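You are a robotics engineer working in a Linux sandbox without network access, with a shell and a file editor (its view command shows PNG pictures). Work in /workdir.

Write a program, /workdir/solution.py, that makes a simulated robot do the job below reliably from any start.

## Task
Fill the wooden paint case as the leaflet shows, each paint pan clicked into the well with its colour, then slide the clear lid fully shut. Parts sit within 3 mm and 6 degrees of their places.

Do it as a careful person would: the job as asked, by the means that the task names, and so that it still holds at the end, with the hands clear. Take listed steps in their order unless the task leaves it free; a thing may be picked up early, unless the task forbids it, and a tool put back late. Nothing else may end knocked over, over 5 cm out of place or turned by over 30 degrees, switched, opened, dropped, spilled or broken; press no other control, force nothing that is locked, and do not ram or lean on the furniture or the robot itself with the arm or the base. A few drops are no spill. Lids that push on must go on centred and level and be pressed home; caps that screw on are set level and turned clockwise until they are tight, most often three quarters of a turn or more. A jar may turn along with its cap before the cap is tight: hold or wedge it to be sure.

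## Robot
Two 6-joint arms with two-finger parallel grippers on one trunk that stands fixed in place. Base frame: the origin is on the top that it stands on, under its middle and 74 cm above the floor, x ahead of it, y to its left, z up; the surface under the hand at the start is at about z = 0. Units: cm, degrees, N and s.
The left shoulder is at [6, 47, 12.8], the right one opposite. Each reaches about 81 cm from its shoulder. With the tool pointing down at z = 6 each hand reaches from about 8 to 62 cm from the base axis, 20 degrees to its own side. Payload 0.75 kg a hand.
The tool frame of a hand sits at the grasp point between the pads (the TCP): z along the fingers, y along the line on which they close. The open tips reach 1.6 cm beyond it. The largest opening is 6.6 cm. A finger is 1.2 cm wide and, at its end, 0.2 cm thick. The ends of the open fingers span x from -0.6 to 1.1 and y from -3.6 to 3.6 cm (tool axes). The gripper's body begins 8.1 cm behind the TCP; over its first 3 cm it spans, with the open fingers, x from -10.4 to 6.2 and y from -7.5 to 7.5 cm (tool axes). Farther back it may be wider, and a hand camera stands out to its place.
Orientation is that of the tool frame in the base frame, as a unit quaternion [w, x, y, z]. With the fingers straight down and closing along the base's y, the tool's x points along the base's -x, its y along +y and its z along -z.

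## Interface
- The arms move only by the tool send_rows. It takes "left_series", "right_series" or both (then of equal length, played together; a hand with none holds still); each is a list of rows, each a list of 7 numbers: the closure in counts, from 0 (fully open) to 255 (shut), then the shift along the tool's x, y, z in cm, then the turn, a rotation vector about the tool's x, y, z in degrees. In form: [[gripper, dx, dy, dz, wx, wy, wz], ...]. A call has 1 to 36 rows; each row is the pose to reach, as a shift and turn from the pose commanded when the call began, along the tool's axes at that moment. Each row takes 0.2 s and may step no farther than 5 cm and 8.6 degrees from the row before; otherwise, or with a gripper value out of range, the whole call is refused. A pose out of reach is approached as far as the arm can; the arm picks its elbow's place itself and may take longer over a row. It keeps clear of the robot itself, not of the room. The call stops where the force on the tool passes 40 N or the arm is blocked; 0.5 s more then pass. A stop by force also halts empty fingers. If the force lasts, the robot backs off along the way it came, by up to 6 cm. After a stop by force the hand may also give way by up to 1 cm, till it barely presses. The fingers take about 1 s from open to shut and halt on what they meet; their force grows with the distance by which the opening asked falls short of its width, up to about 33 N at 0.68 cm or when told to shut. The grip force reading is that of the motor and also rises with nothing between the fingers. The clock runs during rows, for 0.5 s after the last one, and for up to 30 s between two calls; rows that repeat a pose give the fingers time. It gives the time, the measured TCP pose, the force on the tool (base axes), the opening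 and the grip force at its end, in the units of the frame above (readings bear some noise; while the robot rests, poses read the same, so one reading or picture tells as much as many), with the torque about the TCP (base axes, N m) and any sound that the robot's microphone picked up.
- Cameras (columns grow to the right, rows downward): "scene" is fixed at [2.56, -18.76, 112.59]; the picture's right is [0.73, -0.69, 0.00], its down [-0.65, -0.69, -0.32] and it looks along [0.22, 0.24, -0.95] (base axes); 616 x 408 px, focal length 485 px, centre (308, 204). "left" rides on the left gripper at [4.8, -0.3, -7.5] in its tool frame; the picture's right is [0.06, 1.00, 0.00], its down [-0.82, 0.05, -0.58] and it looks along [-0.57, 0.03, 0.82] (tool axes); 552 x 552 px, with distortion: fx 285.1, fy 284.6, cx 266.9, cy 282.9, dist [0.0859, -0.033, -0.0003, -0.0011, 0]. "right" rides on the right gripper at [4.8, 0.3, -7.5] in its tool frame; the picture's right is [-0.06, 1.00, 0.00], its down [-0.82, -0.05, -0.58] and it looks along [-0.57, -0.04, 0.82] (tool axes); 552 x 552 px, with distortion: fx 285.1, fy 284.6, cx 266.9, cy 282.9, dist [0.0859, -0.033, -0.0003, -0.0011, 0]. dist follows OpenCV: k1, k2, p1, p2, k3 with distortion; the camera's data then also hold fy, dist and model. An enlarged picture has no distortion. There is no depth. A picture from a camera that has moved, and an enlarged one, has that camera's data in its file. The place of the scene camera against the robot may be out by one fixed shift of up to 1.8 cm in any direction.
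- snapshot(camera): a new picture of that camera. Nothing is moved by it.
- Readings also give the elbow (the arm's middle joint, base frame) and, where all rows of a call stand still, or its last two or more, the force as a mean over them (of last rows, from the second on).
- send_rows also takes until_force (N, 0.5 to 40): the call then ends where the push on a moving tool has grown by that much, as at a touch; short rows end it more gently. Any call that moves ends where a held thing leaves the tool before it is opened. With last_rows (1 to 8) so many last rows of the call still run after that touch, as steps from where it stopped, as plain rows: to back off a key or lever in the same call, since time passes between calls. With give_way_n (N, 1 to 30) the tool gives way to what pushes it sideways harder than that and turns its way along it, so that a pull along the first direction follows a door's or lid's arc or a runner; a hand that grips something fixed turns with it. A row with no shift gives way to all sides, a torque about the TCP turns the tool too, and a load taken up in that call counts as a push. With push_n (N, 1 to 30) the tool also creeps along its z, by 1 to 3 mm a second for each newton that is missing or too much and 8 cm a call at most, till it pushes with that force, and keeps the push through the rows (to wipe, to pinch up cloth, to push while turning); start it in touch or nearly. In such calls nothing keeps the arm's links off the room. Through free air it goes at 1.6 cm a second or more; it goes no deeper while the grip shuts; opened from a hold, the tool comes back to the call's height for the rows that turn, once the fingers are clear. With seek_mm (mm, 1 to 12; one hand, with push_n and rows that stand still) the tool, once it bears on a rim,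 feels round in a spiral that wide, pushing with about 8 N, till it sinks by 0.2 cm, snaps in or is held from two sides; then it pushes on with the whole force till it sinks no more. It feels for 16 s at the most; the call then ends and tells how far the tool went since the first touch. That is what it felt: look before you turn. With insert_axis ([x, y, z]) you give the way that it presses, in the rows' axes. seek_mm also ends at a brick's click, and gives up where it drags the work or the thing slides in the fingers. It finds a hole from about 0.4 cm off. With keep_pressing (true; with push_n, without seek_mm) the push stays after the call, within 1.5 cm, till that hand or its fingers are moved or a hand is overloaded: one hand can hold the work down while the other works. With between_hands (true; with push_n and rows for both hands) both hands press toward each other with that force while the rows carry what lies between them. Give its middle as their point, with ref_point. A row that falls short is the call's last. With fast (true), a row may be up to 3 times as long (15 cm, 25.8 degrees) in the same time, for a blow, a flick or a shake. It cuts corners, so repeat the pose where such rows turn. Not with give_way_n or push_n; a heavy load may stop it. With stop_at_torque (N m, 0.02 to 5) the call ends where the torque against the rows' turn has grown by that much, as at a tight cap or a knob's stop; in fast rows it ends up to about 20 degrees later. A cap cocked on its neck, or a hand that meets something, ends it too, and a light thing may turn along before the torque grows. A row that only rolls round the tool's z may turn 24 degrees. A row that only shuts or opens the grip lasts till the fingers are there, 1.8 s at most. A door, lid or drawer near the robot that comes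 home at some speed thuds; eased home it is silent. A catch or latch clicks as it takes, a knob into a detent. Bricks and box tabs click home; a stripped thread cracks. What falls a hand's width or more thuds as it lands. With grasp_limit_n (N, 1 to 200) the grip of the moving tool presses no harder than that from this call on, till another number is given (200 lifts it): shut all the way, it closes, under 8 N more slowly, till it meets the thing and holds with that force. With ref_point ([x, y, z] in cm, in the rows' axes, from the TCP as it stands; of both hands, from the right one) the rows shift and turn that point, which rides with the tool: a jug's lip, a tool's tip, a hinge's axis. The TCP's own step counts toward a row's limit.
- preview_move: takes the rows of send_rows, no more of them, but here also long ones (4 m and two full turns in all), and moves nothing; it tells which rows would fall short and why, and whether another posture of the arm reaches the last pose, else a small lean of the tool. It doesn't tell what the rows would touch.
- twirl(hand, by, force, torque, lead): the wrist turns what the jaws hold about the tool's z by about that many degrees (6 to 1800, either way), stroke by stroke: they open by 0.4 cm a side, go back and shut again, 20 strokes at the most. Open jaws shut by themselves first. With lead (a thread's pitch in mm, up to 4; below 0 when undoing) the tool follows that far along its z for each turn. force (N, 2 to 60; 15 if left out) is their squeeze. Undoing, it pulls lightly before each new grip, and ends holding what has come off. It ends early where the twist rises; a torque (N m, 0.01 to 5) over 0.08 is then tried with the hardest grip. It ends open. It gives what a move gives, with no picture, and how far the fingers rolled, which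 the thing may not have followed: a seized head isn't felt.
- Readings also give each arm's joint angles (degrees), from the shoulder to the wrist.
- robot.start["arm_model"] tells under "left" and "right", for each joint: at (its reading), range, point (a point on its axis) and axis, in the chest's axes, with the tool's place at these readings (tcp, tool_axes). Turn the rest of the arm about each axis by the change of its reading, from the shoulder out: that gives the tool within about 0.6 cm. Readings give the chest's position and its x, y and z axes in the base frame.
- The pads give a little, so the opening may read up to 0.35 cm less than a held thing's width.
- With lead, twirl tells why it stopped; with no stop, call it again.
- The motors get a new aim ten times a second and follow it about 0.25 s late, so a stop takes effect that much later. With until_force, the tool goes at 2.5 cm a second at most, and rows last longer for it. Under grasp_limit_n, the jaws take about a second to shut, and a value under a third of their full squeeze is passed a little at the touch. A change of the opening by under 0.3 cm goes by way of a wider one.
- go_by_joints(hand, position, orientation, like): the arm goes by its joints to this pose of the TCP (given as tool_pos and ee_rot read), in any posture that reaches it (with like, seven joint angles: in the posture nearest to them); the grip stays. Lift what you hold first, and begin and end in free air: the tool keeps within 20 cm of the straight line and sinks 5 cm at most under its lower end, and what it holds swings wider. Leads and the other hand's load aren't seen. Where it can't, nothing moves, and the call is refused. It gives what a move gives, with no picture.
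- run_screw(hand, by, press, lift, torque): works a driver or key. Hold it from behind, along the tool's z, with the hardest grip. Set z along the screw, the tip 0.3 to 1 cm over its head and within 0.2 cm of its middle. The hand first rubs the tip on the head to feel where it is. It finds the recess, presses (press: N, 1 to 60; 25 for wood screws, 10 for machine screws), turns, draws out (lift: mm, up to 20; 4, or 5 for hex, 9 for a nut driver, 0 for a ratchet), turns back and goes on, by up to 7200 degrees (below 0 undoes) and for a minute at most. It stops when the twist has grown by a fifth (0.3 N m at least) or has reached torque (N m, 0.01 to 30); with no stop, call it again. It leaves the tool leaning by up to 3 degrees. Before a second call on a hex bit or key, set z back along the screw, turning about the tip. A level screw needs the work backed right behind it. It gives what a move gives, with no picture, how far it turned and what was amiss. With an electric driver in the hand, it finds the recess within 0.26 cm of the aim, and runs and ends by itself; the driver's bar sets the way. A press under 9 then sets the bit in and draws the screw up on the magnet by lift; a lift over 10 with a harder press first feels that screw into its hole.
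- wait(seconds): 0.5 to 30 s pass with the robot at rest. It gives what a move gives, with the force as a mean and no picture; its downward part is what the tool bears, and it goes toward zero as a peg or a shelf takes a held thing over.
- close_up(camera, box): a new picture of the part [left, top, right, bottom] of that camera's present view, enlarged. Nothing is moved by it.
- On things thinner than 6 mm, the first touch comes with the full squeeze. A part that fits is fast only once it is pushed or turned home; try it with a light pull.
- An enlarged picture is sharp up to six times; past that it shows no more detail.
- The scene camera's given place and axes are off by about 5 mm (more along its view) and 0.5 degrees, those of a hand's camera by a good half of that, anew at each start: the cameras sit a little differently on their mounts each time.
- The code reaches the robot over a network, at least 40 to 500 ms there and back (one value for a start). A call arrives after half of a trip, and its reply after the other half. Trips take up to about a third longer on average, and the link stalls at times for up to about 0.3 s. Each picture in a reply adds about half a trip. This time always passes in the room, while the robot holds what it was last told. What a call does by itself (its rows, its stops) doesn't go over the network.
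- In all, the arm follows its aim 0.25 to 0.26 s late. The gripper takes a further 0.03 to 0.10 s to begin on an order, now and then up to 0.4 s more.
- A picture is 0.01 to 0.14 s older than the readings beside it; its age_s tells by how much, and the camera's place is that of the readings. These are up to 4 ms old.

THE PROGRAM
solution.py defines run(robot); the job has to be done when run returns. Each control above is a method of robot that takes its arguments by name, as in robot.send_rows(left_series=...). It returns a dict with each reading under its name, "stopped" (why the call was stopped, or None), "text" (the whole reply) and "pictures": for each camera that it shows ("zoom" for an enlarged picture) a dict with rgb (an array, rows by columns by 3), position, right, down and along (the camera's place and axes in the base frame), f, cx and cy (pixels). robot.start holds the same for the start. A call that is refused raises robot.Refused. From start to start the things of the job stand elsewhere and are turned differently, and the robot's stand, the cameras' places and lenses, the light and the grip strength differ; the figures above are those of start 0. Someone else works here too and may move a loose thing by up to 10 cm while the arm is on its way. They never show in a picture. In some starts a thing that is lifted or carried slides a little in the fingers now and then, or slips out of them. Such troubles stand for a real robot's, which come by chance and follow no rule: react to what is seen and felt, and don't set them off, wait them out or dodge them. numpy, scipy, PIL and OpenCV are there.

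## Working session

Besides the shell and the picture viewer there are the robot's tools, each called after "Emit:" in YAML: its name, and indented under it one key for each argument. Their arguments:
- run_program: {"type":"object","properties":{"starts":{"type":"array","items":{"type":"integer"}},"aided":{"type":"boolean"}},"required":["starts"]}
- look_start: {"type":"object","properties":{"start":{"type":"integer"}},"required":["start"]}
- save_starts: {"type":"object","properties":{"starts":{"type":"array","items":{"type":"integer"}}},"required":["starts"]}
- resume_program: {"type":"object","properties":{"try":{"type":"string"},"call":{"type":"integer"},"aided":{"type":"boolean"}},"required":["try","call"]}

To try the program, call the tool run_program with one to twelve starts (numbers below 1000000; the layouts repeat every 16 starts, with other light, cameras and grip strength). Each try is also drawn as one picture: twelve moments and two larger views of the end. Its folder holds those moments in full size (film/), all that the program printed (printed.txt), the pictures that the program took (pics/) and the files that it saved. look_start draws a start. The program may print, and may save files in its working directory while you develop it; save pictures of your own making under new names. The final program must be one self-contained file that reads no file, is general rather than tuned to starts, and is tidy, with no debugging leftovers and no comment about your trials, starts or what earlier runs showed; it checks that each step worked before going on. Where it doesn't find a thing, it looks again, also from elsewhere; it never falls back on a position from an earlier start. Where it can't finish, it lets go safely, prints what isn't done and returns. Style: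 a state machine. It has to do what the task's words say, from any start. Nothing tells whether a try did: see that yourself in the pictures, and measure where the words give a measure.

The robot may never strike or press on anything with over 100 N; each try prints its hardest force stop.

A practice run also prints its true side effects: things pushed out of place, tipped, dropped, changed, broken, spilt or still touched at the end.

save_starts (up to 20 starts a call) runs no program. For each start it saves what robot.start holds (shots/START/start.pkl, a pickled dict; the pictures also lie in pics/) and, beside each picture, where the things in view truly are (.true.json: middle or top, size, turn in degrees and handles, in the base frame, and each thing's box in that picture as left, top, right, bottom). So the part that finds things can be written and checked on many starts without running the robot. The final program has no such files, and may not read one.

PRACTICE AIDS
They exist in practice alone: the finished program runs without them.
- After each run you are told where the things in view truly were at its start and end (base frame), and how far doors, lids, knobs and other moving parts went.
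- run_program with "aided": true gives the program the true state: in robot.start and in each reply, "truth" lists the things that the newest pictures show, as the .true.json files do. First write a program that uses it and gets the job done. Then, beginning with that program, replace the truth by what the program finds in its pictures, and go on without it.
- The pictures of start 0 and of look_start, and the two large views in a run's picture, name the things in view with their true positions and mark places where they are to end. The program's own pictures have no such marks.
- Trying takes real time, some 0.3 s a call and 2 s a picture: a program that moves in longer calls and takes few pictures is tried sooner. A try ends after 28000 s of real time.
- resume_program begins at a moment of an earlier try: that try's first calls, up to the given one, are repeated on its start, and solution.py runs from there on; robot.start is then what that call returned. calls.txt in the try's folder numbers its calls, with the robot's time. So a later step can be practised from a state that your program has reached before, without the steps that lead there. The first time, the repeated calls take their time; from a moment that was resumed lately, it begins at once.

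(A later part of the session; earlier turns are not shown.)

```bash
cd /workdir; cat src/20_view.py src/30_shapes.py
```

```text
# ---------------------------------------------------------------------------------------------
# Pictures and edge fitting
# ---------------------------------------------------------------------------------------------

TABLE_TINT = np.array([1.07, 1.0, 0.82])
PAINT = dict(red=(2, 9, 0.6), orange=(22, 8, 0.66), yellow=(44, 8, 0.66),
             green=(131, 30, 0.36), blue=(222, 18, 0.45), purple=(277, 22, 0.36))
PINK = (350, 14, 0.3)

# What grows across an edge, toward its inside, as weights on red, green and blue.
BRIGHT, DARK, ANY = (0.34, 0.33, 0.33), (-0.34, -0.33, -0.33), (0, 0, 0)
TINT = dict(red=(1, -0.5, -0.5), orange=(1, 0, -1), yellow=(0.5, 0.5, -1),
            green=(-0.8, 1, -0.2), blue=(-0.8, -0.2, 1), purple=(0.3, -1, 0.7))

Blob = namedtuple("Blob", "colour pixel outline")
Fit = namedtuple("Fit", "pose score count weight")


def camera_pose(picture):
    u, _, v = np.linalg.svd(np.array([picture["right"], picture["down"], picture["along"]]).T)
    return pose(picture["position"], u @ v)


def segment(a, b, inward, contrast, spacing=0.4):
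    """Samples along a straight edge: place, direction, way to the inside, contrast."""
    a, b = np.array(a, float), np.array(b, float)
    n = max(2, round(norm(b - a) / spacing))
    places = a + ((np.arange(n) + 0.7) / (n + 0.4))[:, None] * (b - a)
    return np.c_[places, np.tile(np.r_[(b - a) / norm(b - a), inward, contrast], (n, 1))]


def rectangle(xs, ys, z, contrast, spacing=0.4, corner=0.0):
    edges = []
    for k, s in ((0, 1), (1, -1)):
        edges.append(segment((xs[0] + corner, ys[k], z), (xs[1] - corner, ys[k], z), (0, s, 0),
                             contrast, spacing))
        edges.append(segment((xs[k], ys[0] + corner, z), (xs[k], ys[1] - corner, z), (s, 0, 0),
                             contrast, spacing))
    return np.concatenate(edges)


def circle(centre, radius, z, contrast, n=24):
    out = ring(1, 0, n)
    return np.c_[ring(radius, z, n, centre), np.cross(UP, out), -out, np.tile(contrast, (n, 1))]


def silhouette(points, eye, contrast, spacing=0.2):
    """Samples along the outline that a convex cloud of points shows to the eye."""
    middle = points.mean(axis=0)
    along = (middle - eye) / norm(middle - eye)
    across = np.linalg.svd(along[None])[2][1:]
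    seen = (points - eye) @ across.T / np.maximum((points - eye) @ along, 0.1)[:, None]
    loop = points[cv2.convexHull(seen.astype(np.float32), returnPoints=False)[:, 0]]
    loop = np.r_[loop, loop[:1]]
    length = np.cumsum(np.r_[0, norm(np.diff(loop, axis=0), axis=1)])
    marks = np.arange(spacing / 2, length[-1], spacing)
    k = np.searchsorted(length, marks) - 1
    direction = (loop[k + 1] - loop[k]) / (length[k + 1] - length[k])[:, None]
    places = loop[k] + direction * (marks - length[k])[:, None]
    return np.c_[places, direction, middle - places, np.tile(contrast, (len(k), 1))]


def white_balance(rgb):
    """Gains that give the table, which fills most of the picture, its usual tint."""
    pixels = rgb[:240:3, ::3].reshape(-1, 3).astype(float)
    light = pixels.max(axis=1)
    plain = pixels[(light > 90) & (light < 250) & (pixels.min(axis=1) > 0.6 * light)]
    return TABLE_TINT / np.median(plain / plain[:, 1:2], axis=0) if len(plain) > 500 else None


class View:
    """A picture of a hand camera, with the joints at which it was taken."""

    def __init__(self, arm, picture):
        self.arm, self.q, self.width = arm, arm.q.copy(), arm.width
        self.rgb = picture["rgb"].astype(np.float32) * (arm.balance / 255).astype(np.float32)
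        self.smooth = cv2.GaussianBlur(self.rgb, (0, 0), 0.7)
        self.hsv = cv2.cvtColor(self.smooth, cv2.COLOR_RGB2HSV)
        self.focal = np.array([picture["f"], picture.get("fy", picture["f"])], float)
        self.centre = np.array([picture["cx"], picture["cy"]], float) - 0.5
        self.lens = np.array(picture.get("dist", np.zeros(5)), float)
        self.size = np.array(self.rgb.shape[1::-1])
        self.place()

    def place(self):
        """Put the camera and the fingers where the arm's present calibration has them."""
        self.pose, self.tool = self.arm.camera(self.q), self.arm.forward(self.q)
        self.back, self.eye = inv(self.pose), self.pose[:3, 3]
        self.hand = [solid.at(self.tool) for solid in finger_solids(self.width)]

    def from_joints(self, q):
        """What the camera would have in view at other joint angles, with the fingers open."""
        other = copy.copy(self)
        other.q, other.width = q, WIDEST
        other.place()
        return other

    def project(self, points):
        c = apply(self.back, points)
        x, y = (c[:, :2] / np.maximum(c[:, 2:], 1e-3)).T
        k1, k2, p1, p2, k3 = self.lens
        r = np.minimum(x * x + y * y, 2.2)
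        gain = 1 + r * (k1 + r * (k2 + r * k3))
        x, y = np.clip(x, -9, 9), np.clip(y, -9, 9)
        bent = np.c_[x * gain + 2 * p1 * x * y + p2 * (r + 2 * x * x),
                     y * gain + 2 * p2 * x * y + p1 * (r + 2 * y * y)]
        return bent * self.focal + self.centre

    def on_plane(self, pixels, z):
        """Where the pixels' rays meet the level plane at height z."""
        plain = ((np.reshape(pixels, (-1, 1, 2)) - self.centre) / self.focal).astype(float)
        plain = cv2.undistortPoints(plain, np.eye(3), self.lens)[:, 0]
        rays = np.c_[plain, np.ones(len(plain))] @ self.pose[:3, :3].T
        reach = (z - self.eye[2]) / np.minimum(rays[:, 2], -1e-3)
        return self.eye + rays * np.where(reach > 0, reach, 1e4)[:, None]

    def sees(self, points, covers=(), margin=0.1, border=3):
        """Which points lie in the picture, hidden neither by the fingers nor by the covers."""
        pixels = self.project(points)
        seen = np.all((pixels > border) & (pixels < self.size - 1 - border), axis=1)
        for solids, grown in ((self.hand, 0.12), (covers, margin)):
            for solid in solids:
                seen &= ~solid.hides(points, self.eye, grown)
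        return seen

    def sample(self, image, pixels):
        pixels = pixels.astype(np.float32)
        return cv2.remap(image, pixels[..., 0], pixels[..., 1], cv2.INTER_LINEAR,
                         borderMode=cv2.BORDER_REPLICATE)

    def mask(self, hue, spread, saturation):
        h, s, v = self.hsv.transpose(2, 0, 1)
        return (np.abs(wrap(h - hue)) < spread) & (s > saturation) & (v > 0.13)

    @staticmethod
    def patches(mask, colour=None, least=12):
        outlines = cv2.findContours(mask.astype(np.uint8), cv2.RETR_EXTERNAL, cv2.CHAIN_APPROX_NONE)[0]
        blobs = []
        for outline in outlines:
            m = cv2.moments(outline)
            if m["m00"] >= least:
                blobs.append(Blob(colour, np.array([m["m10"], m["m01"]]) / m["m00"], outline[:, 0]))
        return blobs

    def paint_blobs(self, least=12):
        return [blob for colour in PAINT for blob in self.patches(self.mask(*PAINT[colour]), colour, least)]

    def footprint(self, blob, z):
        """Middle, length, width and direction of a blob, were it to lie at height z."""
        points = self.on_plane(blob.outline, z)[:, :2].astype(np.float32)
        middle, (a, b), angle = cv2.minAreaRect(points)
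        return np.array(middle), max(a, b), min(a, b), angle if a >= b else angle + 90

    def find_edges(self, pixels, normals, contrast, reach):
        """Search along the normals for each edge: its distance and whether there is one."""
        steps = np.arange(-reach - 0.5, reach + 0.6, 0.5)
        profile = self.sample(self.smooth, pixels[:, None] + steps[:, None] * normals[:, None])
        slope = (profile[:, 2:] - profile[:, :-2]) / (profile.mean(axis=(1, 2))[:, None, None] + 0.08)
        steps = steps[1:-1]
        signed = np.einsum("nsc,nc->ns", slope, contrast)
        strength = np.where(contrast.any(axis=1)[:, None], signed, norm(slope, axis=2) * 0.6)
        peaks = np.zeros_like(strength)
        inner = strength[:, 1:-1]
        peaks[:, 1:-1] = inner * ((inner >= strength[:, :-2]) & (inner >= strength[:, 2:]))
        k = np.clip((np.sqrt(np.maximum(peaks, 0)) * (1 - 0.5 * (steps / reach) ** 2)).argmax(axis=1),
                    1, len(steps) - 2)
        rows = np.arange(len(k))
        a, b, c = strength[rows, k - 1], strength[rows, k], strength[rows, k + 1]
        fine = np.clip(0.5 * (a - c) / np.minimum(a - 2 * b + c, -1e-9), -0.5, 0.5)
        return steps[k] + 0.5 * fine, peaks[rows, k] > 0.025

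    def fit(self, edges_for, start, sigma, reach=8.0, covers=(), frame=None):
        """Fit an edge model, beginning at the pose start.

        sigma tells how far the pose may be from start, as shift and turn in the given frame.
        The score is the share of the visible samples that have an edge where the model has one.
        """
        frame = start if frame is None else frame
        rest = inv(frame) @ start
        prior = np.diag(1 / np.square(sigma))
        x, T = np.zeros(6), start
        stages = [reach] + [r for r in (14, 9, 6, 4, 2.5) if r < reach] + [2.0, 2.0]
        for stage in stages:
            edges = edges_for(apply(inv(T), self.eye))
            edges = edges[self.sees(apply(T, edges[:, :3]), covers)]
            if len(edges) < 8:
                return Fit(start, 0.0, 0, np.zeros((6, 6)))
            points = edges[:, :3]
            pixels = self.project(apply(T, points))
            along = self.project(apply(T, points + 0.01 * edges[:, 3:6])) - pixels
            inside = self.project(apply(T, points + 0.01 * edges[:, 6:9])) - pixels
            normals = along[:, ::-1] * [-1, 1] / (norm(along, axis=1)[:, None] + 1e-12)
            normals *= np.where((normals * inside).sum(axis=1) < 0, -1, 1)[:, None]
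            offset, found = self.find_edges(pixels, normals, edges[:, 9:], stage)
            slopes = np.array([((self.project(apply(frame @ twist(x + d) @ rest, points)) - pixels)
                                * normals).sum(axis=1) * 1e3 for d in 1e-3 * np.eye(6)]).T
            step = np.zeros(6)
            for scale in (0.7, 0.5, 0.35, 0.25, 0.25):
                weight = found / (1 + ((offset - slopes @ step) / (scale * stage)) ** 2)
                weighted = slopes.T * weight
                step = np.linalg.solve(weighted @ slopes + prior, weighted @ offset - prior @ x)
            x += step
            T = frame @ twist(x) @ rest
        good = found & (np.abs(offset - slopes @ step) < 1.0)
        return Fit(T, good.mean(), int(good.sum()), weighted @ slopes)

    def find_outline(self, edges, floor, covers):
        """Level poses, up to half a turn, at which a flat edge model matches the picture."""
        scale, span, tint = 5.0, min(1.2 * self.eye[2], 40.0), edges[0, 9:]
        middle = self.eye[:2] + 0.3 * self.eye[2] * self.pose[:2, 2]
        axis = np.arange(-span, span, 1 / scale)
        grid = np.dstack([*np.meshgrid(middle[0] + axis, middle[1] + axis),
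                          np.full((len(axis),) * 2, floor + edges[0, 2])])
        coarse = grid[2::4, 2::4]
        seen = self.sees(coarse.reshape(-1, 3), covers).reshape(coarse.shape[:2]).astype(np.float32)
        pixels = self.project(grid.reshape(-1, 3)).reshape(*grid.shape[:2], 2)
        shade = np.log(self.sample(self.smooth, pixels) + 0.03) @ tint.astype(np.float32)
        slopes = np.array(np.gradient(shade)[::-1])
        slopes *= cv2.resize(cv2.erode(seen, None), shade.shape) / (norm(slopes, axis=0) + 0.03)
        half = int(norm(edges[:, :2], axis=1).max() * scale) + 3
        guesses = []
        for yaw in np.linspace(0, 180, int(half * 1.5), endpoint=False):
            R = turn(z=yaw)
            columns, rows = (edges[:, :3] @ R[:2].T * scale + half).round().astype(int).T
            match = 0
            for slope, inward in zip(slopes, R[:2] @ edges[:, 6:9].T * np.sign(edges[:, 9:] @ tint)):
                template = np.zeros((2 * half + 1,) * 2, np.float32)
                np.add.at(template, (rows, columns), inward / len(edges))
                match = match + cv2.filter2D(slope, -1, template, borderType=cv2.BORDER_CONSTANT)
            _, best, _, (column, row) = cv2.minMaxLoc(match)
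            guesses.append((best, flat(*grid[row, column, :2], yaw, floor)))
        guesses.sort(key=lambda guess: -guess[0])
        return [(match, T) for k, (match, T) in enumerate(guesses)
                if all(apart(T, better) > 2 for _, better in guesses[:k])]

    def constellation(self, marks, slack):
        """Level poses at which coloured discs (colour, x, y, z, radius) match the paint blobs."""
        blobs = self.paint_blobs(least=5)
        pairs = []
        for k, (colour, x, y, z, radius) in enumerate(marks):
            for blob in (b for b in blobs if b.colour == colour):
                place = self.on_plane(blob.pixel, z)[0]
                size = math.sqrt(cv2.contourArea(blob.outline) / np.pi) + 0.5
                if 0.5 < size * apply(self.back, place)[2] / self.focal[0] / radius < 1.5:
                    pairs.append((k, complex(x, y), complex(*place[:2])))
        if len(pairs) < 3:
            return []
        mark, model, seen = map(np.array, zip(*pairs))
        guesses = {}
        for i, j in itertools.combinations(range(len(pairs)), 2):
            if abs(model[j] - model[i]) < 1:
                continue
            spin = (seen[j] - seen[i]) / (model[j] - model[i])
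            if abs(abs(spin) - 1) > slack:
                continue
            error = np.abs(seen[i] + spin * (model - model[i]) - seen)
            hits = np.flatnonzero(error < 0.3 + 2.5 * slack)
            if len(set(mark[hits])) >= 3:
                a, b = model[hits], seen[hits]
                spin = np.vdot(a - a.mean(), b - b.mean())
                origin = b.mean() - a.mean() * spin / abs(spin)
                guesses[tuple(hits)] = (len(set(mark[hits])),
                                        flat(origin.real, origin.imag, np.angle(spin, deg=True)))
        return sorted(guesses.values(), key=lambda guess: -guess[0])


# ---------------------------------------------------------------------------------------------
# The things.  Each has its origin under its middle; the case's x points to its open end.
# ---------------------------------------------------------------------------------------------

WELL_FLOOR, TRAY_TOP, GROOVE_FLOOR, CASE_TOP = 1.75, 2.2, 3.4, 4.3
WELLS = dict(red=(2.7, 4.4), orange=(-2.3, 4.4), yellow=(-7.3, 4.4),
             green=(2.7, -0.6), blue=(-2.3, -0.6), purple=(-7.3, -0.6))
RECESSES = dict(palette=((5.625, 9.775), (-2.475, 6.275)), eraser=((5.325, 9.675), (-5.975, -3.825)),
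                brush=((-9.95, 4.35), (-5.6, -4.2)))
CASE_WALLS = [box((-11.5, 10.1), (7.6, 8.6), (0, CASE_TOP)), box((-11.5, 10.1), (-8.6, -7.6), (0, CASE_TOP)),
              box((-11.5, -10.5), (-8.6, 8.6), (0, CASE_TOP)), box((10.5, 11.5), (-8.6, 8.6), (0, GROOVE_FLOOR))]
TRAY = box((-10.5, 10.5), (-7.6, 7.6), (0, TRAY_TOP))
CASE_BLOCK = box((-11.5, 11.5), (-8.6, 8.6), (0, CASE_TOP))
PAINT_RADIUS, PAINT_LEVEL = 1.44, 1.5
LID_TOP, KNOB_X = 0.3, 10.0


def rounded_block(length, width, height, corner, bevel):
    """Points on a block with round upright corners and bevelled upper and lower edges."""
    points = []
    for a in np.radians([0, 30, 60, 90]):
        radius, rise = corner - bevel * (1 - math.cos(a)), bevel * (1 - math.sin(a))
        for z in (rise, height - rise):
            arc = ring(radius, z, 24)
            arc[:, :2] += np.sign(arc[:, :2].round(9)) * [length / 2 - corner, width / 2 - corner]
            points.append(arc)
    return np.concatenate(points)


PAN_SKIN = np.r_[ring(1.6, 0.0, 64), ring(1.6, 1.5, 64)]
ERASER_SKIN = rounded_block(4.2, 2.0, 1.5, 0.2, 0.15)
PALETTE_SKIN = rounded_block(4.0, 8.6, 1.5, 0.5, 0.08)
BRUSH_SKIN = np.concatenate([ring(r, x, 24)[:, [2, 0, 1]] + (0, 0, 0.6)
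                             for x, r in ((-3.8, 0.6), (5.3, 0.6), (6.9, 0.3), (7.0, 0.2))])
BRISTLE_SKIN = np.concatenate([ring(r, x, 12)[:, [2, 0, 1]] + (0, 0, 0.6)
                               for x, r in ((-7.0, 0.03), (-6.4, 0.33), (-5.8, 0.42), (-5.4, 0.38))])
KNOB_SKIN = rounded_block(1.6, 5.6, 1.8, 0.15, 0.1) + (KNOB_X, 0, LID_TOP)
KNOB = box((KNOB_X - 0.8, KNOB_X + 0.8), (-2.8, 2.8), (0, 2.1))


def pan_edges(colour):
    return lambda eye: circle((0, 0), PAINT_RADIUS, PAINT_LEVEL, TINT[colour], 48)


def eraser_edges(eye):
    return silhouette(ERASER_SKIN, eye, (1, -1, 0))


def brush_edges(eye):
    return np.r_[silhouette(BRUSH_SKIN, eye, TINT["red"]), silhouette(BRISTLE_SKIN, eye, ANY)]


PALETTE_RIM = np.concatenate([rectangle((-1.72, 1.72), ys, 1.5, DARK, 0.2, 0.3)
                              for ys in ((-4.02, -0.15), (0.15, 4.02))])
LID_FRAME = np.r_[rectangle((-9.68, 10.32), (-7.2, 7.2), LID_TOP, TINT["blue"], 0.3, 0.5),
                  rectangle((-9.36, 10.02), (-6.9, 6.9), LID_TOP, -np.array(TINT["blue"]), 0.3, 0.4)]


def palette_edges(eye):
    return np.r_[PALETTE_RIM, silhouette(PALETTE_SKIN, eye, ANY, 0.3)]


def lid_edges(eye):
    frame = LID_FRAME[~KNOB.hides(LID_FRAME[:, :3], eye, 0.1)]
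    return np.r_[frame, silhouette(KNOB_SKIN, eye, TINT["orange"], 0.2)]


def case_edges(eye, filled):
    sunk = []
    for colour, well in WELLS.items():
        if colour in filled:
            sunk.append(circle(well, PAINT_RADIUS, WELL_FLOOR + PAINT_LEVEL, DARK, 32))
        else:
            sunk += [circle(well, 0.9, WELL_FLOOR, TINT[colour]), circle(well, 1.66, TRAY_TOP, DARK)]
    sunk += [rectangle(*sides, TRAY_TOP, DARK) for name, sides in RECESSES.items() if name not in filled]
    sunk = np.concatenate(sunk)
    for wall in CASE_WALLS:
        sunk = sunk[~wall.hides(sunk[:, :3], eye, 0.1)]
    rim = [segment((-11.5, -8.6, CASE_TOP), (-11.5, 8.6, CASE_TOP), (1, 0, 0), ANY),
           segment((-10.5, -7.6, CASE_TOP), (-10.5, 7.6, CASE_TOP), (-1, 0, 0), BRIGHT),
           segment((11.5, -7.6, GROOVE_FLOOR), (11.5, 7.6, GROOVE_FLOOR), (-1, 0, 0), ANY),
           segment((10.5, -7.6, GROOVE_FLOOR), (10.5, 7.6, GROOVE_FLOOR), (1, 0, 0), BRIGHT)]
    for s in (1, -1):
        rim += [segment((-11.5, s * 8.6, CASE_TOP), (10.1, s * 8.6, CASE_TOP), (0, -s, 0), ANY),
                segment((-10.5, s * 7.6, CASE_TOP), (10.1, s * 7.6, CASE_TOP), (0, s, 0), BRIGHT)]
    return np.concatenate([sunk, *rim])


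def finger_edges(eye):
    lines = (((-0.15, 1.65), (0.82, 1.65), (0, -1)), ((-0.15, 1.65), (-0.68, -1.9), (1, 0)),
             ((0.84, 1.65), (1.32, 0.2), (-1, 0)))
    return np.concatenate([segment((a[0], y, a[1]), (b[0], y, b[1]), (inward[0], 0, inward[1]), DARK, 0.1)
                           for a, b, inward in lines for y in (-WIDEST / 2, WIDEST / 2)])


def case_marks(filled):
    return [(colour, *well, WELL_FLOOR + PAINT_LEVEL, PAINT_RADIUS) if colour in filled
            else (colour, *well, WELL_FLOOR, 0.9) for colour, well in WELLS.items()]


# grips: (x, y, direction in which the fingers close, width, height of the fingertips).
# period: the turn after which the part looks the same.  seat: its pose in the case.
Part = namedtuple("Part", "edges solids grips period seat")
PARTS = {colour: Part(pan_edges(colour), [Solid(PAN_SKIN[::4])], [(0, 0, 90, 3.2, 0.75)], 15,
                      flat(*well, z=WELL_FLOOR)) for colour, well in WELLS.items()}
PARTS["palette"] = Part(palette_edges, [box((-2, 2), (-4.3, 4.3), (0, 1.5))], [(0, 0, 90, 0.3, 0.6)], 180,
                        flat(7.7, 1.9, z=WELL_FLOOR))
PARTS["eraser"] = Part(eraser_edges, [box((-2.1, 2.1), (-1, 1), (0, 1.5))], [(0, 0, 90, 2.0, 0.7)], 180,
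                       flat(7.5, -4.9, z=WELL_FLOOR))
PARTS["brush"] = Part(brush_edges, [box((-7, 7), (-0.6, 0.6), (0, 1.2))], [(1.5, 0, 90, 1.2, 0.28)], 360,
                      flat(-2.8, -4.9, z=1.9))
PARTS["lid"] = Part(lid_edges, [box((-11, 11), (-8, 8), (0, LID_TOP)), KNOB], [(KNOB_X, 0, 0, 1.6, 0.55)], 360,
                    flat(0.5, 0, z=GROOVE_FLOOR))
LID_NOSE = np.array([-11.0, 0.0, 0.0])
LID_ENTRY = flat(21.9, 0, z=GROOVE_FLOOR)  # the lid with its nose on the ledge of the open end

LEAFLET = Solid(np.r_[corners((-21, 21), (-9.9, 9.7), (0,)), corners((-21, 21), (5.2, 6.0), (26.5,))])
LEAFLET_MARKS = [(colour, x, y, z, 0.6) for colours, xs, y, z in (
    (PAINT, (-6.43, -3.83, -1.15, 3.57, 6.28, 8.97), 3.52, 23.32),
    (("yellow", "orange", "red"), (12.2, 14.16, 16.13), -5.5, 7.53),
    (("purple", "blue", "green"), (12.2, 14.16, 16.13), -6.48, 5.82)) for colour, x in zip(colours, xs)]
CARTON = box((-7.5, 7.5), (-10, 10), (0, 13))
CARDBOARD = (32, 12, 0.42)
ARM_BASE = [post(8.0, 0, 17)]
MAST = [post(5.3, 0, 5), post(3.6, 5, 10), post(2.0, 10, 110)]
```

```bash
cd /workdir; cat src/40_find.py src/50_plan.py
```

```text
# ---------------------------------------------------------------------------------------------
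# Finding things in a picture
# ---------------------------------------------------------------------------------------------

LEVEL = [0.8, 0.8, 0.06, 0.2, 0.2, 6]


def guesses_for(view, name, floor, covers):
    """Rough poses of a part, were it to stand at height floor."""
    if name == "palette":
        return [T for match, T in view.find_outline(PALETTE_RIM, floor, covers)[:3] if match > 0.3]
    if name == "lid":
        found = [T for match, T in view.find_outline(LID_FRAME, floor, covers)[:2] if match > 0.2]
        return found + [T @ flat(0.65, 0, 180) for T in found]
    colour, z, lengths, widths = dict(
        eraser=(PINK, 1.0, (3.4, 6.2), (1.5, 4.2)),
        brush=(PAINT["red"], 0.6, (7.5, 12.5), (0.6, 2.2))).get(
        name, (PAINT.get(name), PAINT_LEVEL, (2.2, 3.7), (1.7, 3.5)))
    guesses = []
    for blob in view.patches(view.mask(*colour), least=40):
        middle, length, width, yaw = view.footprint(blob, floor + z)
        if lengths[0] < length < lengths[1] and widths[0] < width < widths[1]:
            T = flat(*middle, yaw, floor)
            if name == "brush":
                guesses += [T @ flat(0, 0, flip) @ flat(-1.65, 0) for flip in (0, 180)]
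            else:
                guesses += [T, T @ flat(0, 0, 90)] if name == "eraser" else [T]
    return guesses


def spot(view, name, covers, floor=0.0):
    """The best fit of a part that stands at height floor, or None."""
    edges, best = PARTS[name].edges, None
    for guess in guesses_for(view, name, floor, covers):
        distance = norm(guess[:3, 3] - view.eye)
        if distance < 60 and view.sees(apply(guess, edges(apply(inv(guess), view.eye))[:, :3]), covers).mean() > 0.5:
            fit = view.fit(edges, guess, LEVEL, np.clip(200 / distance, 5, 14), covers)
            if fit.score > 0.68 and (best is None or fit.score * fit.count > best.score * best.count):
                best = fit
    return best


def spot_leaflet(views):
    """Pose of the leaflet, from the coloured discs printed on it."""
    found = [guess for view in views for guess in view.constellation(LEAFLET_MARKS, 0.12)[:1]
             if guess[0] >= 5]
    if not found:
        return None
    most = max(hits for hits, _ in found)
    return flat(*np.median([(*T[:2, 3], yaw_of(T)) for hits, T in found if hits >= most - 2], axis=0))


def spot_carton(views, covers):
    """Pose of the stock carton: where its outline covers the most cardboard and the least else."""
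    step, maps, seeds = 6, [], []
    for view in views:
        pixels = np.mgrid[:view.size[1]:step, :view.size[0]:step][::-1].reshape(2, -1).T
        places = view.on_plane(pixels, 0.0)
        usable = view.sees(places, covers, 1.0) & (norm(places - view.eye, axis=1) < 120)
        brown = view.mask(*CARDBOARD)[::step, ::step].astype(np.uint8)
        brown = cv2.morphologyEx(brown, cv2.MORPH_OPEN, np.ones((5, 5), np.uint8))
        maps.append(usable.reshape(brown.shape) * (2.0 * brown - 1))
        seeds += list(view.on_plane(pixels, 6.0)[maps[-1].ravel() > 0][::60, :2])

    def match(x):
        total, points = 0, apply(flat(*x), CARTON.points)
        for view, votes in zip(views, maps):
            if apply(view.back, points)[:, 2].min() > 3:
                outline = cv2.convexHull((view.project(points) / step).round().astype(np.int32))
                total += (cv2.fillConvexPoly(np.zeros(votes.shape), outline, 1) * votes).sum()
        return total

    seeds = [(*seed, 0.0) for seed in seeds if abs(seed[0]) < 75 and abs(seed[1]) < 65]
    if not seeds:
        return None
    best = np.array(max(seeds, key=match))
    for stride in (4, 4, 2, 2, 1, 1, 0.5):
        best = max((best + d * stride for d in corners((-1, 0, 1), (-1, 0, 1), (-3, 0, 3))), key=match)
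    return flat(*best) if match(best) > 200 else None


def spot_case(view, filled, expected=None, loose=False, covers=()):
    """The fit of the case, looked for where it is expected and then by its coloured discs."""
    sigma = [1.5, 1.5, 2, 4, 4, 5] if loose else [0.6, 0.6, 0.07, 0.25, 0.25, 3]

    def fit_from(guess, least):
        parts = [solid.at(guess @ PARTS[name].seat).grown(-0.25) for name in filled
                 for solid in PARTS[name].solids]
        fit = view.fit(lambda eye: case_edges(eye, filled), guess, sigma, 14 if loose else 9,
                       [*covers, *parts])
        return fit if fit.score > 0.62 and fit.count > least else None

    found = None if expected is None else fit_from(expected, 60)
    for _, guess in [] if found else view.constellation(case_marks(filled), 0.25 if loose else 0.08)[:3]:
        found = found or fit_from(guess, 90)
    return found


# ---------------------------------------------------------------------------------------------
# Calibration
# ---------------------------------------------------------------------------------------------

# A camera's measured pose against the case, or against its own fingers if q is None.
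Sighting = namedtuple("Sighting", "arm q camera weight")


def sighting(view, fit, q, floor):
    spread = inv(fit.weight + 1e-3 * np.eye(6)) + np.diag(np.square(floor))
    return Sighting(view.arm, q, inv(fit.pose) @ view.pose, np.linalg.cholesky(inv(spread)).T)


def finger_sighting(view):
    view.hand = []
    fit = view.fit(finger_edges, view.tool, [0.4, 0.4, 0.4, 0.3, 0.3, 0.3], 18)
    view.place()
    return [sighting(view, fit, None, [0.07] * 3 + [1.0] * 3)] if fit.score > 0.6 else []


def calibrate(arms, sightings, case):
    """Fit the arms' calibrations and the pose of the case to the sightings.

    Gives that pose, and for each sighting whether it agrees with the result.
    """
    def errors(x):
        back, cals = inv(flat(*x[:3])), x[3:].reshape(len(arms), -1)
        rows = list(cals / CAL_SIGMA)
        for arm, q, camera, weight in sightings:
            cal = cals[arms.index(arm)]
            model = arm.mount @ twist(cal[6:12]) if q is None else back @ arm.camera(q, cal)
            rows.append(weight @ untwist(model @ inv(camera)))
        return np.concatenate(rows)

    start = np.concatenate([(*case[:2, 3], yaw_of(case)), *(arm.cal for arm in arms)])
    x = least_squares(errors, least_squares(errors, start, method="lm").x, loss="cauchy", f_scale=3).x
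    for arm, cal in zip(arms, x[3:].reshape(len(arms), -1)):
        arm.cal = cal
    misses = norm(errors(x)[len(x) - 3:].reshape(-1, 6), axis=1)
    log('misses', misses.round(0))  #dev
    return flat(*x[:3]), misses < 12


# ---------------------------------------------------------------------------------------------
# Planning
# ---------------------------------------------------------------------------------------------

PAD = np.array([0.2, 0.0, 1.15])
HOVER = 5.0
CLEAR_SIGHT = np.array([-0.2, 0.0, 0.98])  # the middle of what a hand camera sees past the fingers

# hold: pose of the part in the tool frame.  source: where it lies.  spot: where it is to be set
# down, or None if it goes into the case.
Plan = namedtuple("Plan", "cost arm hold width opening source spot")


def hold_for(grip, flip, pitch):
    """Pose of a part in the tool frame when it is held by the given grip."""
    x, y, closing, _, tips = grip
    lean = math.radians(pitch)
    height = tips + 0.7 * abs(math.sin(lean)) + (FINGERTIP - PAD[2]) * math.cos(lean)
    return inv(tool_down((x, y, height), closing - 90 + flip, pitch) @ pose(-PAD))


def spins_of(name):
    """The turns after which a part looks the same."""
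    return [flat(0, 0, spin) for spin in range(0, 360, PARTS[name].period)]


def load_points(solids, hold):
    """Points on the edges of a held part, in the tool frame."""
    points = []
    for solid in solids:
        low, high = solid.points.min(axis=0), solid.points.max(axis=0)
        axes = [np.linspace(a, b, 2 + int((b - a) / 2.5)) for a, b in zip(low, high)]
        points.append(corners(*axes))
    return apply(hold, np.concatenate(points))


class Scene:
    """What is known of the table, and the planning of moves in it."""

    def __init__(self, arms):
        self.arms = arms
        self.case = None
        self.fixtures = MAST + [solid.at(flat(*arm.shoulder[:2])) for arm in arms for solid in ARM_BASE]
        self.loose = {}
        self.filled = []

    def covers(self):
        return self.fixtures + [CASE_BLOCK.at(self.case)]

    def obstacles(self, arm, without=()):
        solids = [solid.grown(1.0) for solid in self.fixtures]
        if "hand" not in without:
            solids += [HAND_BLOCK.at(other.tool) for other in self.arms if other is not arm]
        if self.case is not None and "case" not in without:
            solids += [solid.at(self.case) for solid in CASE_WALLS]
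            places = {name: self.case @ PARTS[name].seat for name in self.filled}
            for name, T in {**self.loose, **places}.items():
                if name not in without:
                    solids += [solid.at(T) for solid in PARTS[name].solids]
        return solids

    @staticmethod
    def room(arm, q, hand, solids):
        points = arm.skin(q, hand)
        return min(solid.distance(points).min() for solid in solids)

    def stance_cost(self, arm, T, hand, solids, least=0.12, rises=(0, 1.5, HOVER)):
        """How awkward it is to come down on the tool pose T; infinite if it cannot be done."""
        path = [arm.joints(raised(T, rise)) for rise in rises]
        if any(q is None for q in path) or np.abs(path[0] - path[-1]).max() > 60:
            return math.inf
        room = min(self.room(arm, q, hand, solids) for q in path)
        if room < least:
            return math.inf
        elbow, roll, bend = path[-1][2], abs(path[0][5]), min(q[4] for q in path)
        return (4 * max(0, 0.9 - room) + max(0, 55 - elbow) / 12 + max(0, 35 - bend) / 8
                + roll / 300 + max(0, roll - 152) / 4)

    def best_stance(self, arm, hold, places, width, solids):
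        hand, back = hand_points(width), inv(hold)
        return min(((self.stance_cost(arm, T @ back, hand, solids), T) for T in places),
                   key=lambda option: option[0])

    def run_in_cost(self, arm, hold, case):
        """How awkward it is to slide the lid into the case if that stands at the given pose."""
        hand, solids = hand_points(2.5), self.obstacles(arm, ["case", "hand"])
        points = apply(case @ LID_ENTRY @ flat(1.5, 0), load_points(PARTS["lid"].solids, np.eye(4)))
        if min(solid.distance(points).min() for solid in solids) < 0:
            return math.inf
        return max(self.stance_cost(arm, case @ lid @ inv(hold), hand, solids, rises=(0, 2))
                   for lid in (LID_ENTRY @ flat(1.5, 0), LID_ENTRY @ flat(-10, 0), PARTS["lid"].seat))

    def plan(self, name, source, target=None):
        """The best way for one arm to take a part from source to target or into the case, or None."""
        part, best, spins = PARTS[name], None, spins_of(name)
        flips = (0, 180) if part.period == 360 else (0,)
        for arm in self.arms:
            solids = self.obstacles(arm, [name, "hand"])
            for pitch, grip, flip in itertools.product((0, 12, -12, 24, -24, 35, -35), part.grips, flips):
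                hold, width = hold_for(grip, flip, pitch), grip[3]
                cost = abs(pitch) / 12 + 0.1 * (pitch < 0) + 0.3 * part.grips.index(grip)
                if best and cost >= best.cost:
                    continue
                if name == "lid" and target is None:
                    placing = self.run_in_cost(arm, hold, self.case)
                else:
                    end = self.case @ part.seat if target is None else target
                    placing, _ = self.best_stance(arm, hold, [end @ s for s in spins], width + 0.5, solids)
                for slack, extra in ((2.0, 0), (1.0, 1)) if placing < math.inf else ():
                    picking, start = self.best_stance(arm, hold, [source @ s for s in spins],
                                                      width + slack, solids)
                    if cost + placing + picking + extra < (best.cost if best else math.inf):
                        best = Plan(cost + placing + picking + extra, arm, hold, width, width + slack,
                                    start, target)
        return best

    def free_spots(self, name, near):
        """Level poses at which a part would lie clear of everything else, the nearest first."""
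        part, solids = PARTS[name], self.obstacles(None, [name, "hand"]) + [CASE_BLOCK.at(self.case)]
        points = load_points(part.solids, np.eye(4))
        spots = [flat(x, y, yaw) for x in range(16, 50, 4) for y in range(-40, 41, 4)
                 for yaw in range(0, part.period, 45)]
        for spot in sorted(spots, key=lambda spot: apart(spot, near)):
            if min(solid.distance(apply(spot, points)).min() for solid in solids) > 2.5:
                yield spot

    def plan_relay(self, name, source):
        """A way to take a part to a free spot from which it can be taken into the case, or None."""
        options = []
        for spot in itertools.islice(self.free_spots(name, flat(28, 0)), 120):
            second = self.plan(name, spot)
            first = second and self.plan(name, source, spot)
            if first:
                options.append((first.cost + second.cost, first))
                if options[-1][0] < 2.5 or len(options) > 10:
                    break
        return min(options, key=lambda option: option[0])[1] if options else None

    def viewpoint(self, arm, points):
        """A tool pose from which the hand camera has a good view of the points, or None."""
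        middle, hand, solids = points.mean(axis=0), hand_points(WIDEST), self.obstacles(arm)
        covers = self.fixtures + [HAND_BLOCK.at(other.tool) for other in self.arms if other is not arm]
        options = []
        for distance, pitch, roll in itertools.product((19, 23, 28), (-12, 0, 12, 24, 36), range(-135, 136, 45)):
            T = tool_down(middle, arm.heading(middle), pitch) @ flat(0, 0, roll)
            T = T @ pose(-arm.mount[:3, 3] - distance * CLEAR_SIGHT)
            cost = self.stance_cost(arm, T, hand, solids, least=2.0, rises=(0,))
            if cost < math.inf:
                hidden = 1 - arm.last_view.from_joints(arm.joints(T)).sees(points, covers).mean()
                options.append((10 * hidden + cost + distance / 8 + abs(pitch) / 40, T))
        return min(options, key=lambda option: option[0])[1] if options else None

    def route(self, arm, goal, hand, solids, hold=None):
        """A clear joint path to the goal: up and in if need be, across, and out and down."""
        start, end = arm.tool, arm.joints(goal)
        if end is None:
            raise Trouble(f"the {arm.side} hand cannot reach where it has to go")

        def via(T, height, radius):
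            out = T[:2, 3] - arm.shoulder[:2]
            return pose((*(out * min(0, radius / norm(out) - 1)), max(0, height - T[2, 3]))) @ T

        def across(A, B):
            first, last = arm.joints(A), arm.joints(B)
            if first is None or last is None:
                return None
            path = []
            for share in np.linspace(0, 1, 2 + int(np.abs(last - first).max() / 3))[1:]:
                q = first + share * (last - first)
                T = arm.forward(q)
                T[2, 3] = A[2, 3] + share * (B[2, 3] - A[2, 3])
                if hold is not None and 0 < share < 1:
                    up = (T @ hold)[:3, 2]
                    T[:3, :3] = turn(*np.degrees(np.cross(up, UP))) @ T[:3, :3]
                mended = arm.joints(T)
                path.append(mended if mended is not None and np.abs(mended - q).max() < 30 else q)
            return path

        near = [self.room(arm, q, hand, solids) - 0.15 for q in (arm.q, end)]
        options = itertools.product((0, 8, 10, 13, 18, 24, 30), (99, 50, 43, 36, 28))
        for height, radius in sorted(options, key=lambda o: o[0] + 0.4 * (55 - min(o[1], 55))):
            A, B = via(start, height, radius), via(goal, height, radius)
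            legs = [arm.line(start, A), across(A, B), arm.line(B, goal)]
            if all(legs) and all(self.room(arm, q, hand, solids) > min(1.5, margin)
                                 for leg, margin in zip(legs, (near[0], 1.5, near[1])) for q in leg):
                return legs[0] + legs[1] + legs[2]
        raise Trouble(f"there is no clear way for the {arm.side} hand")
```

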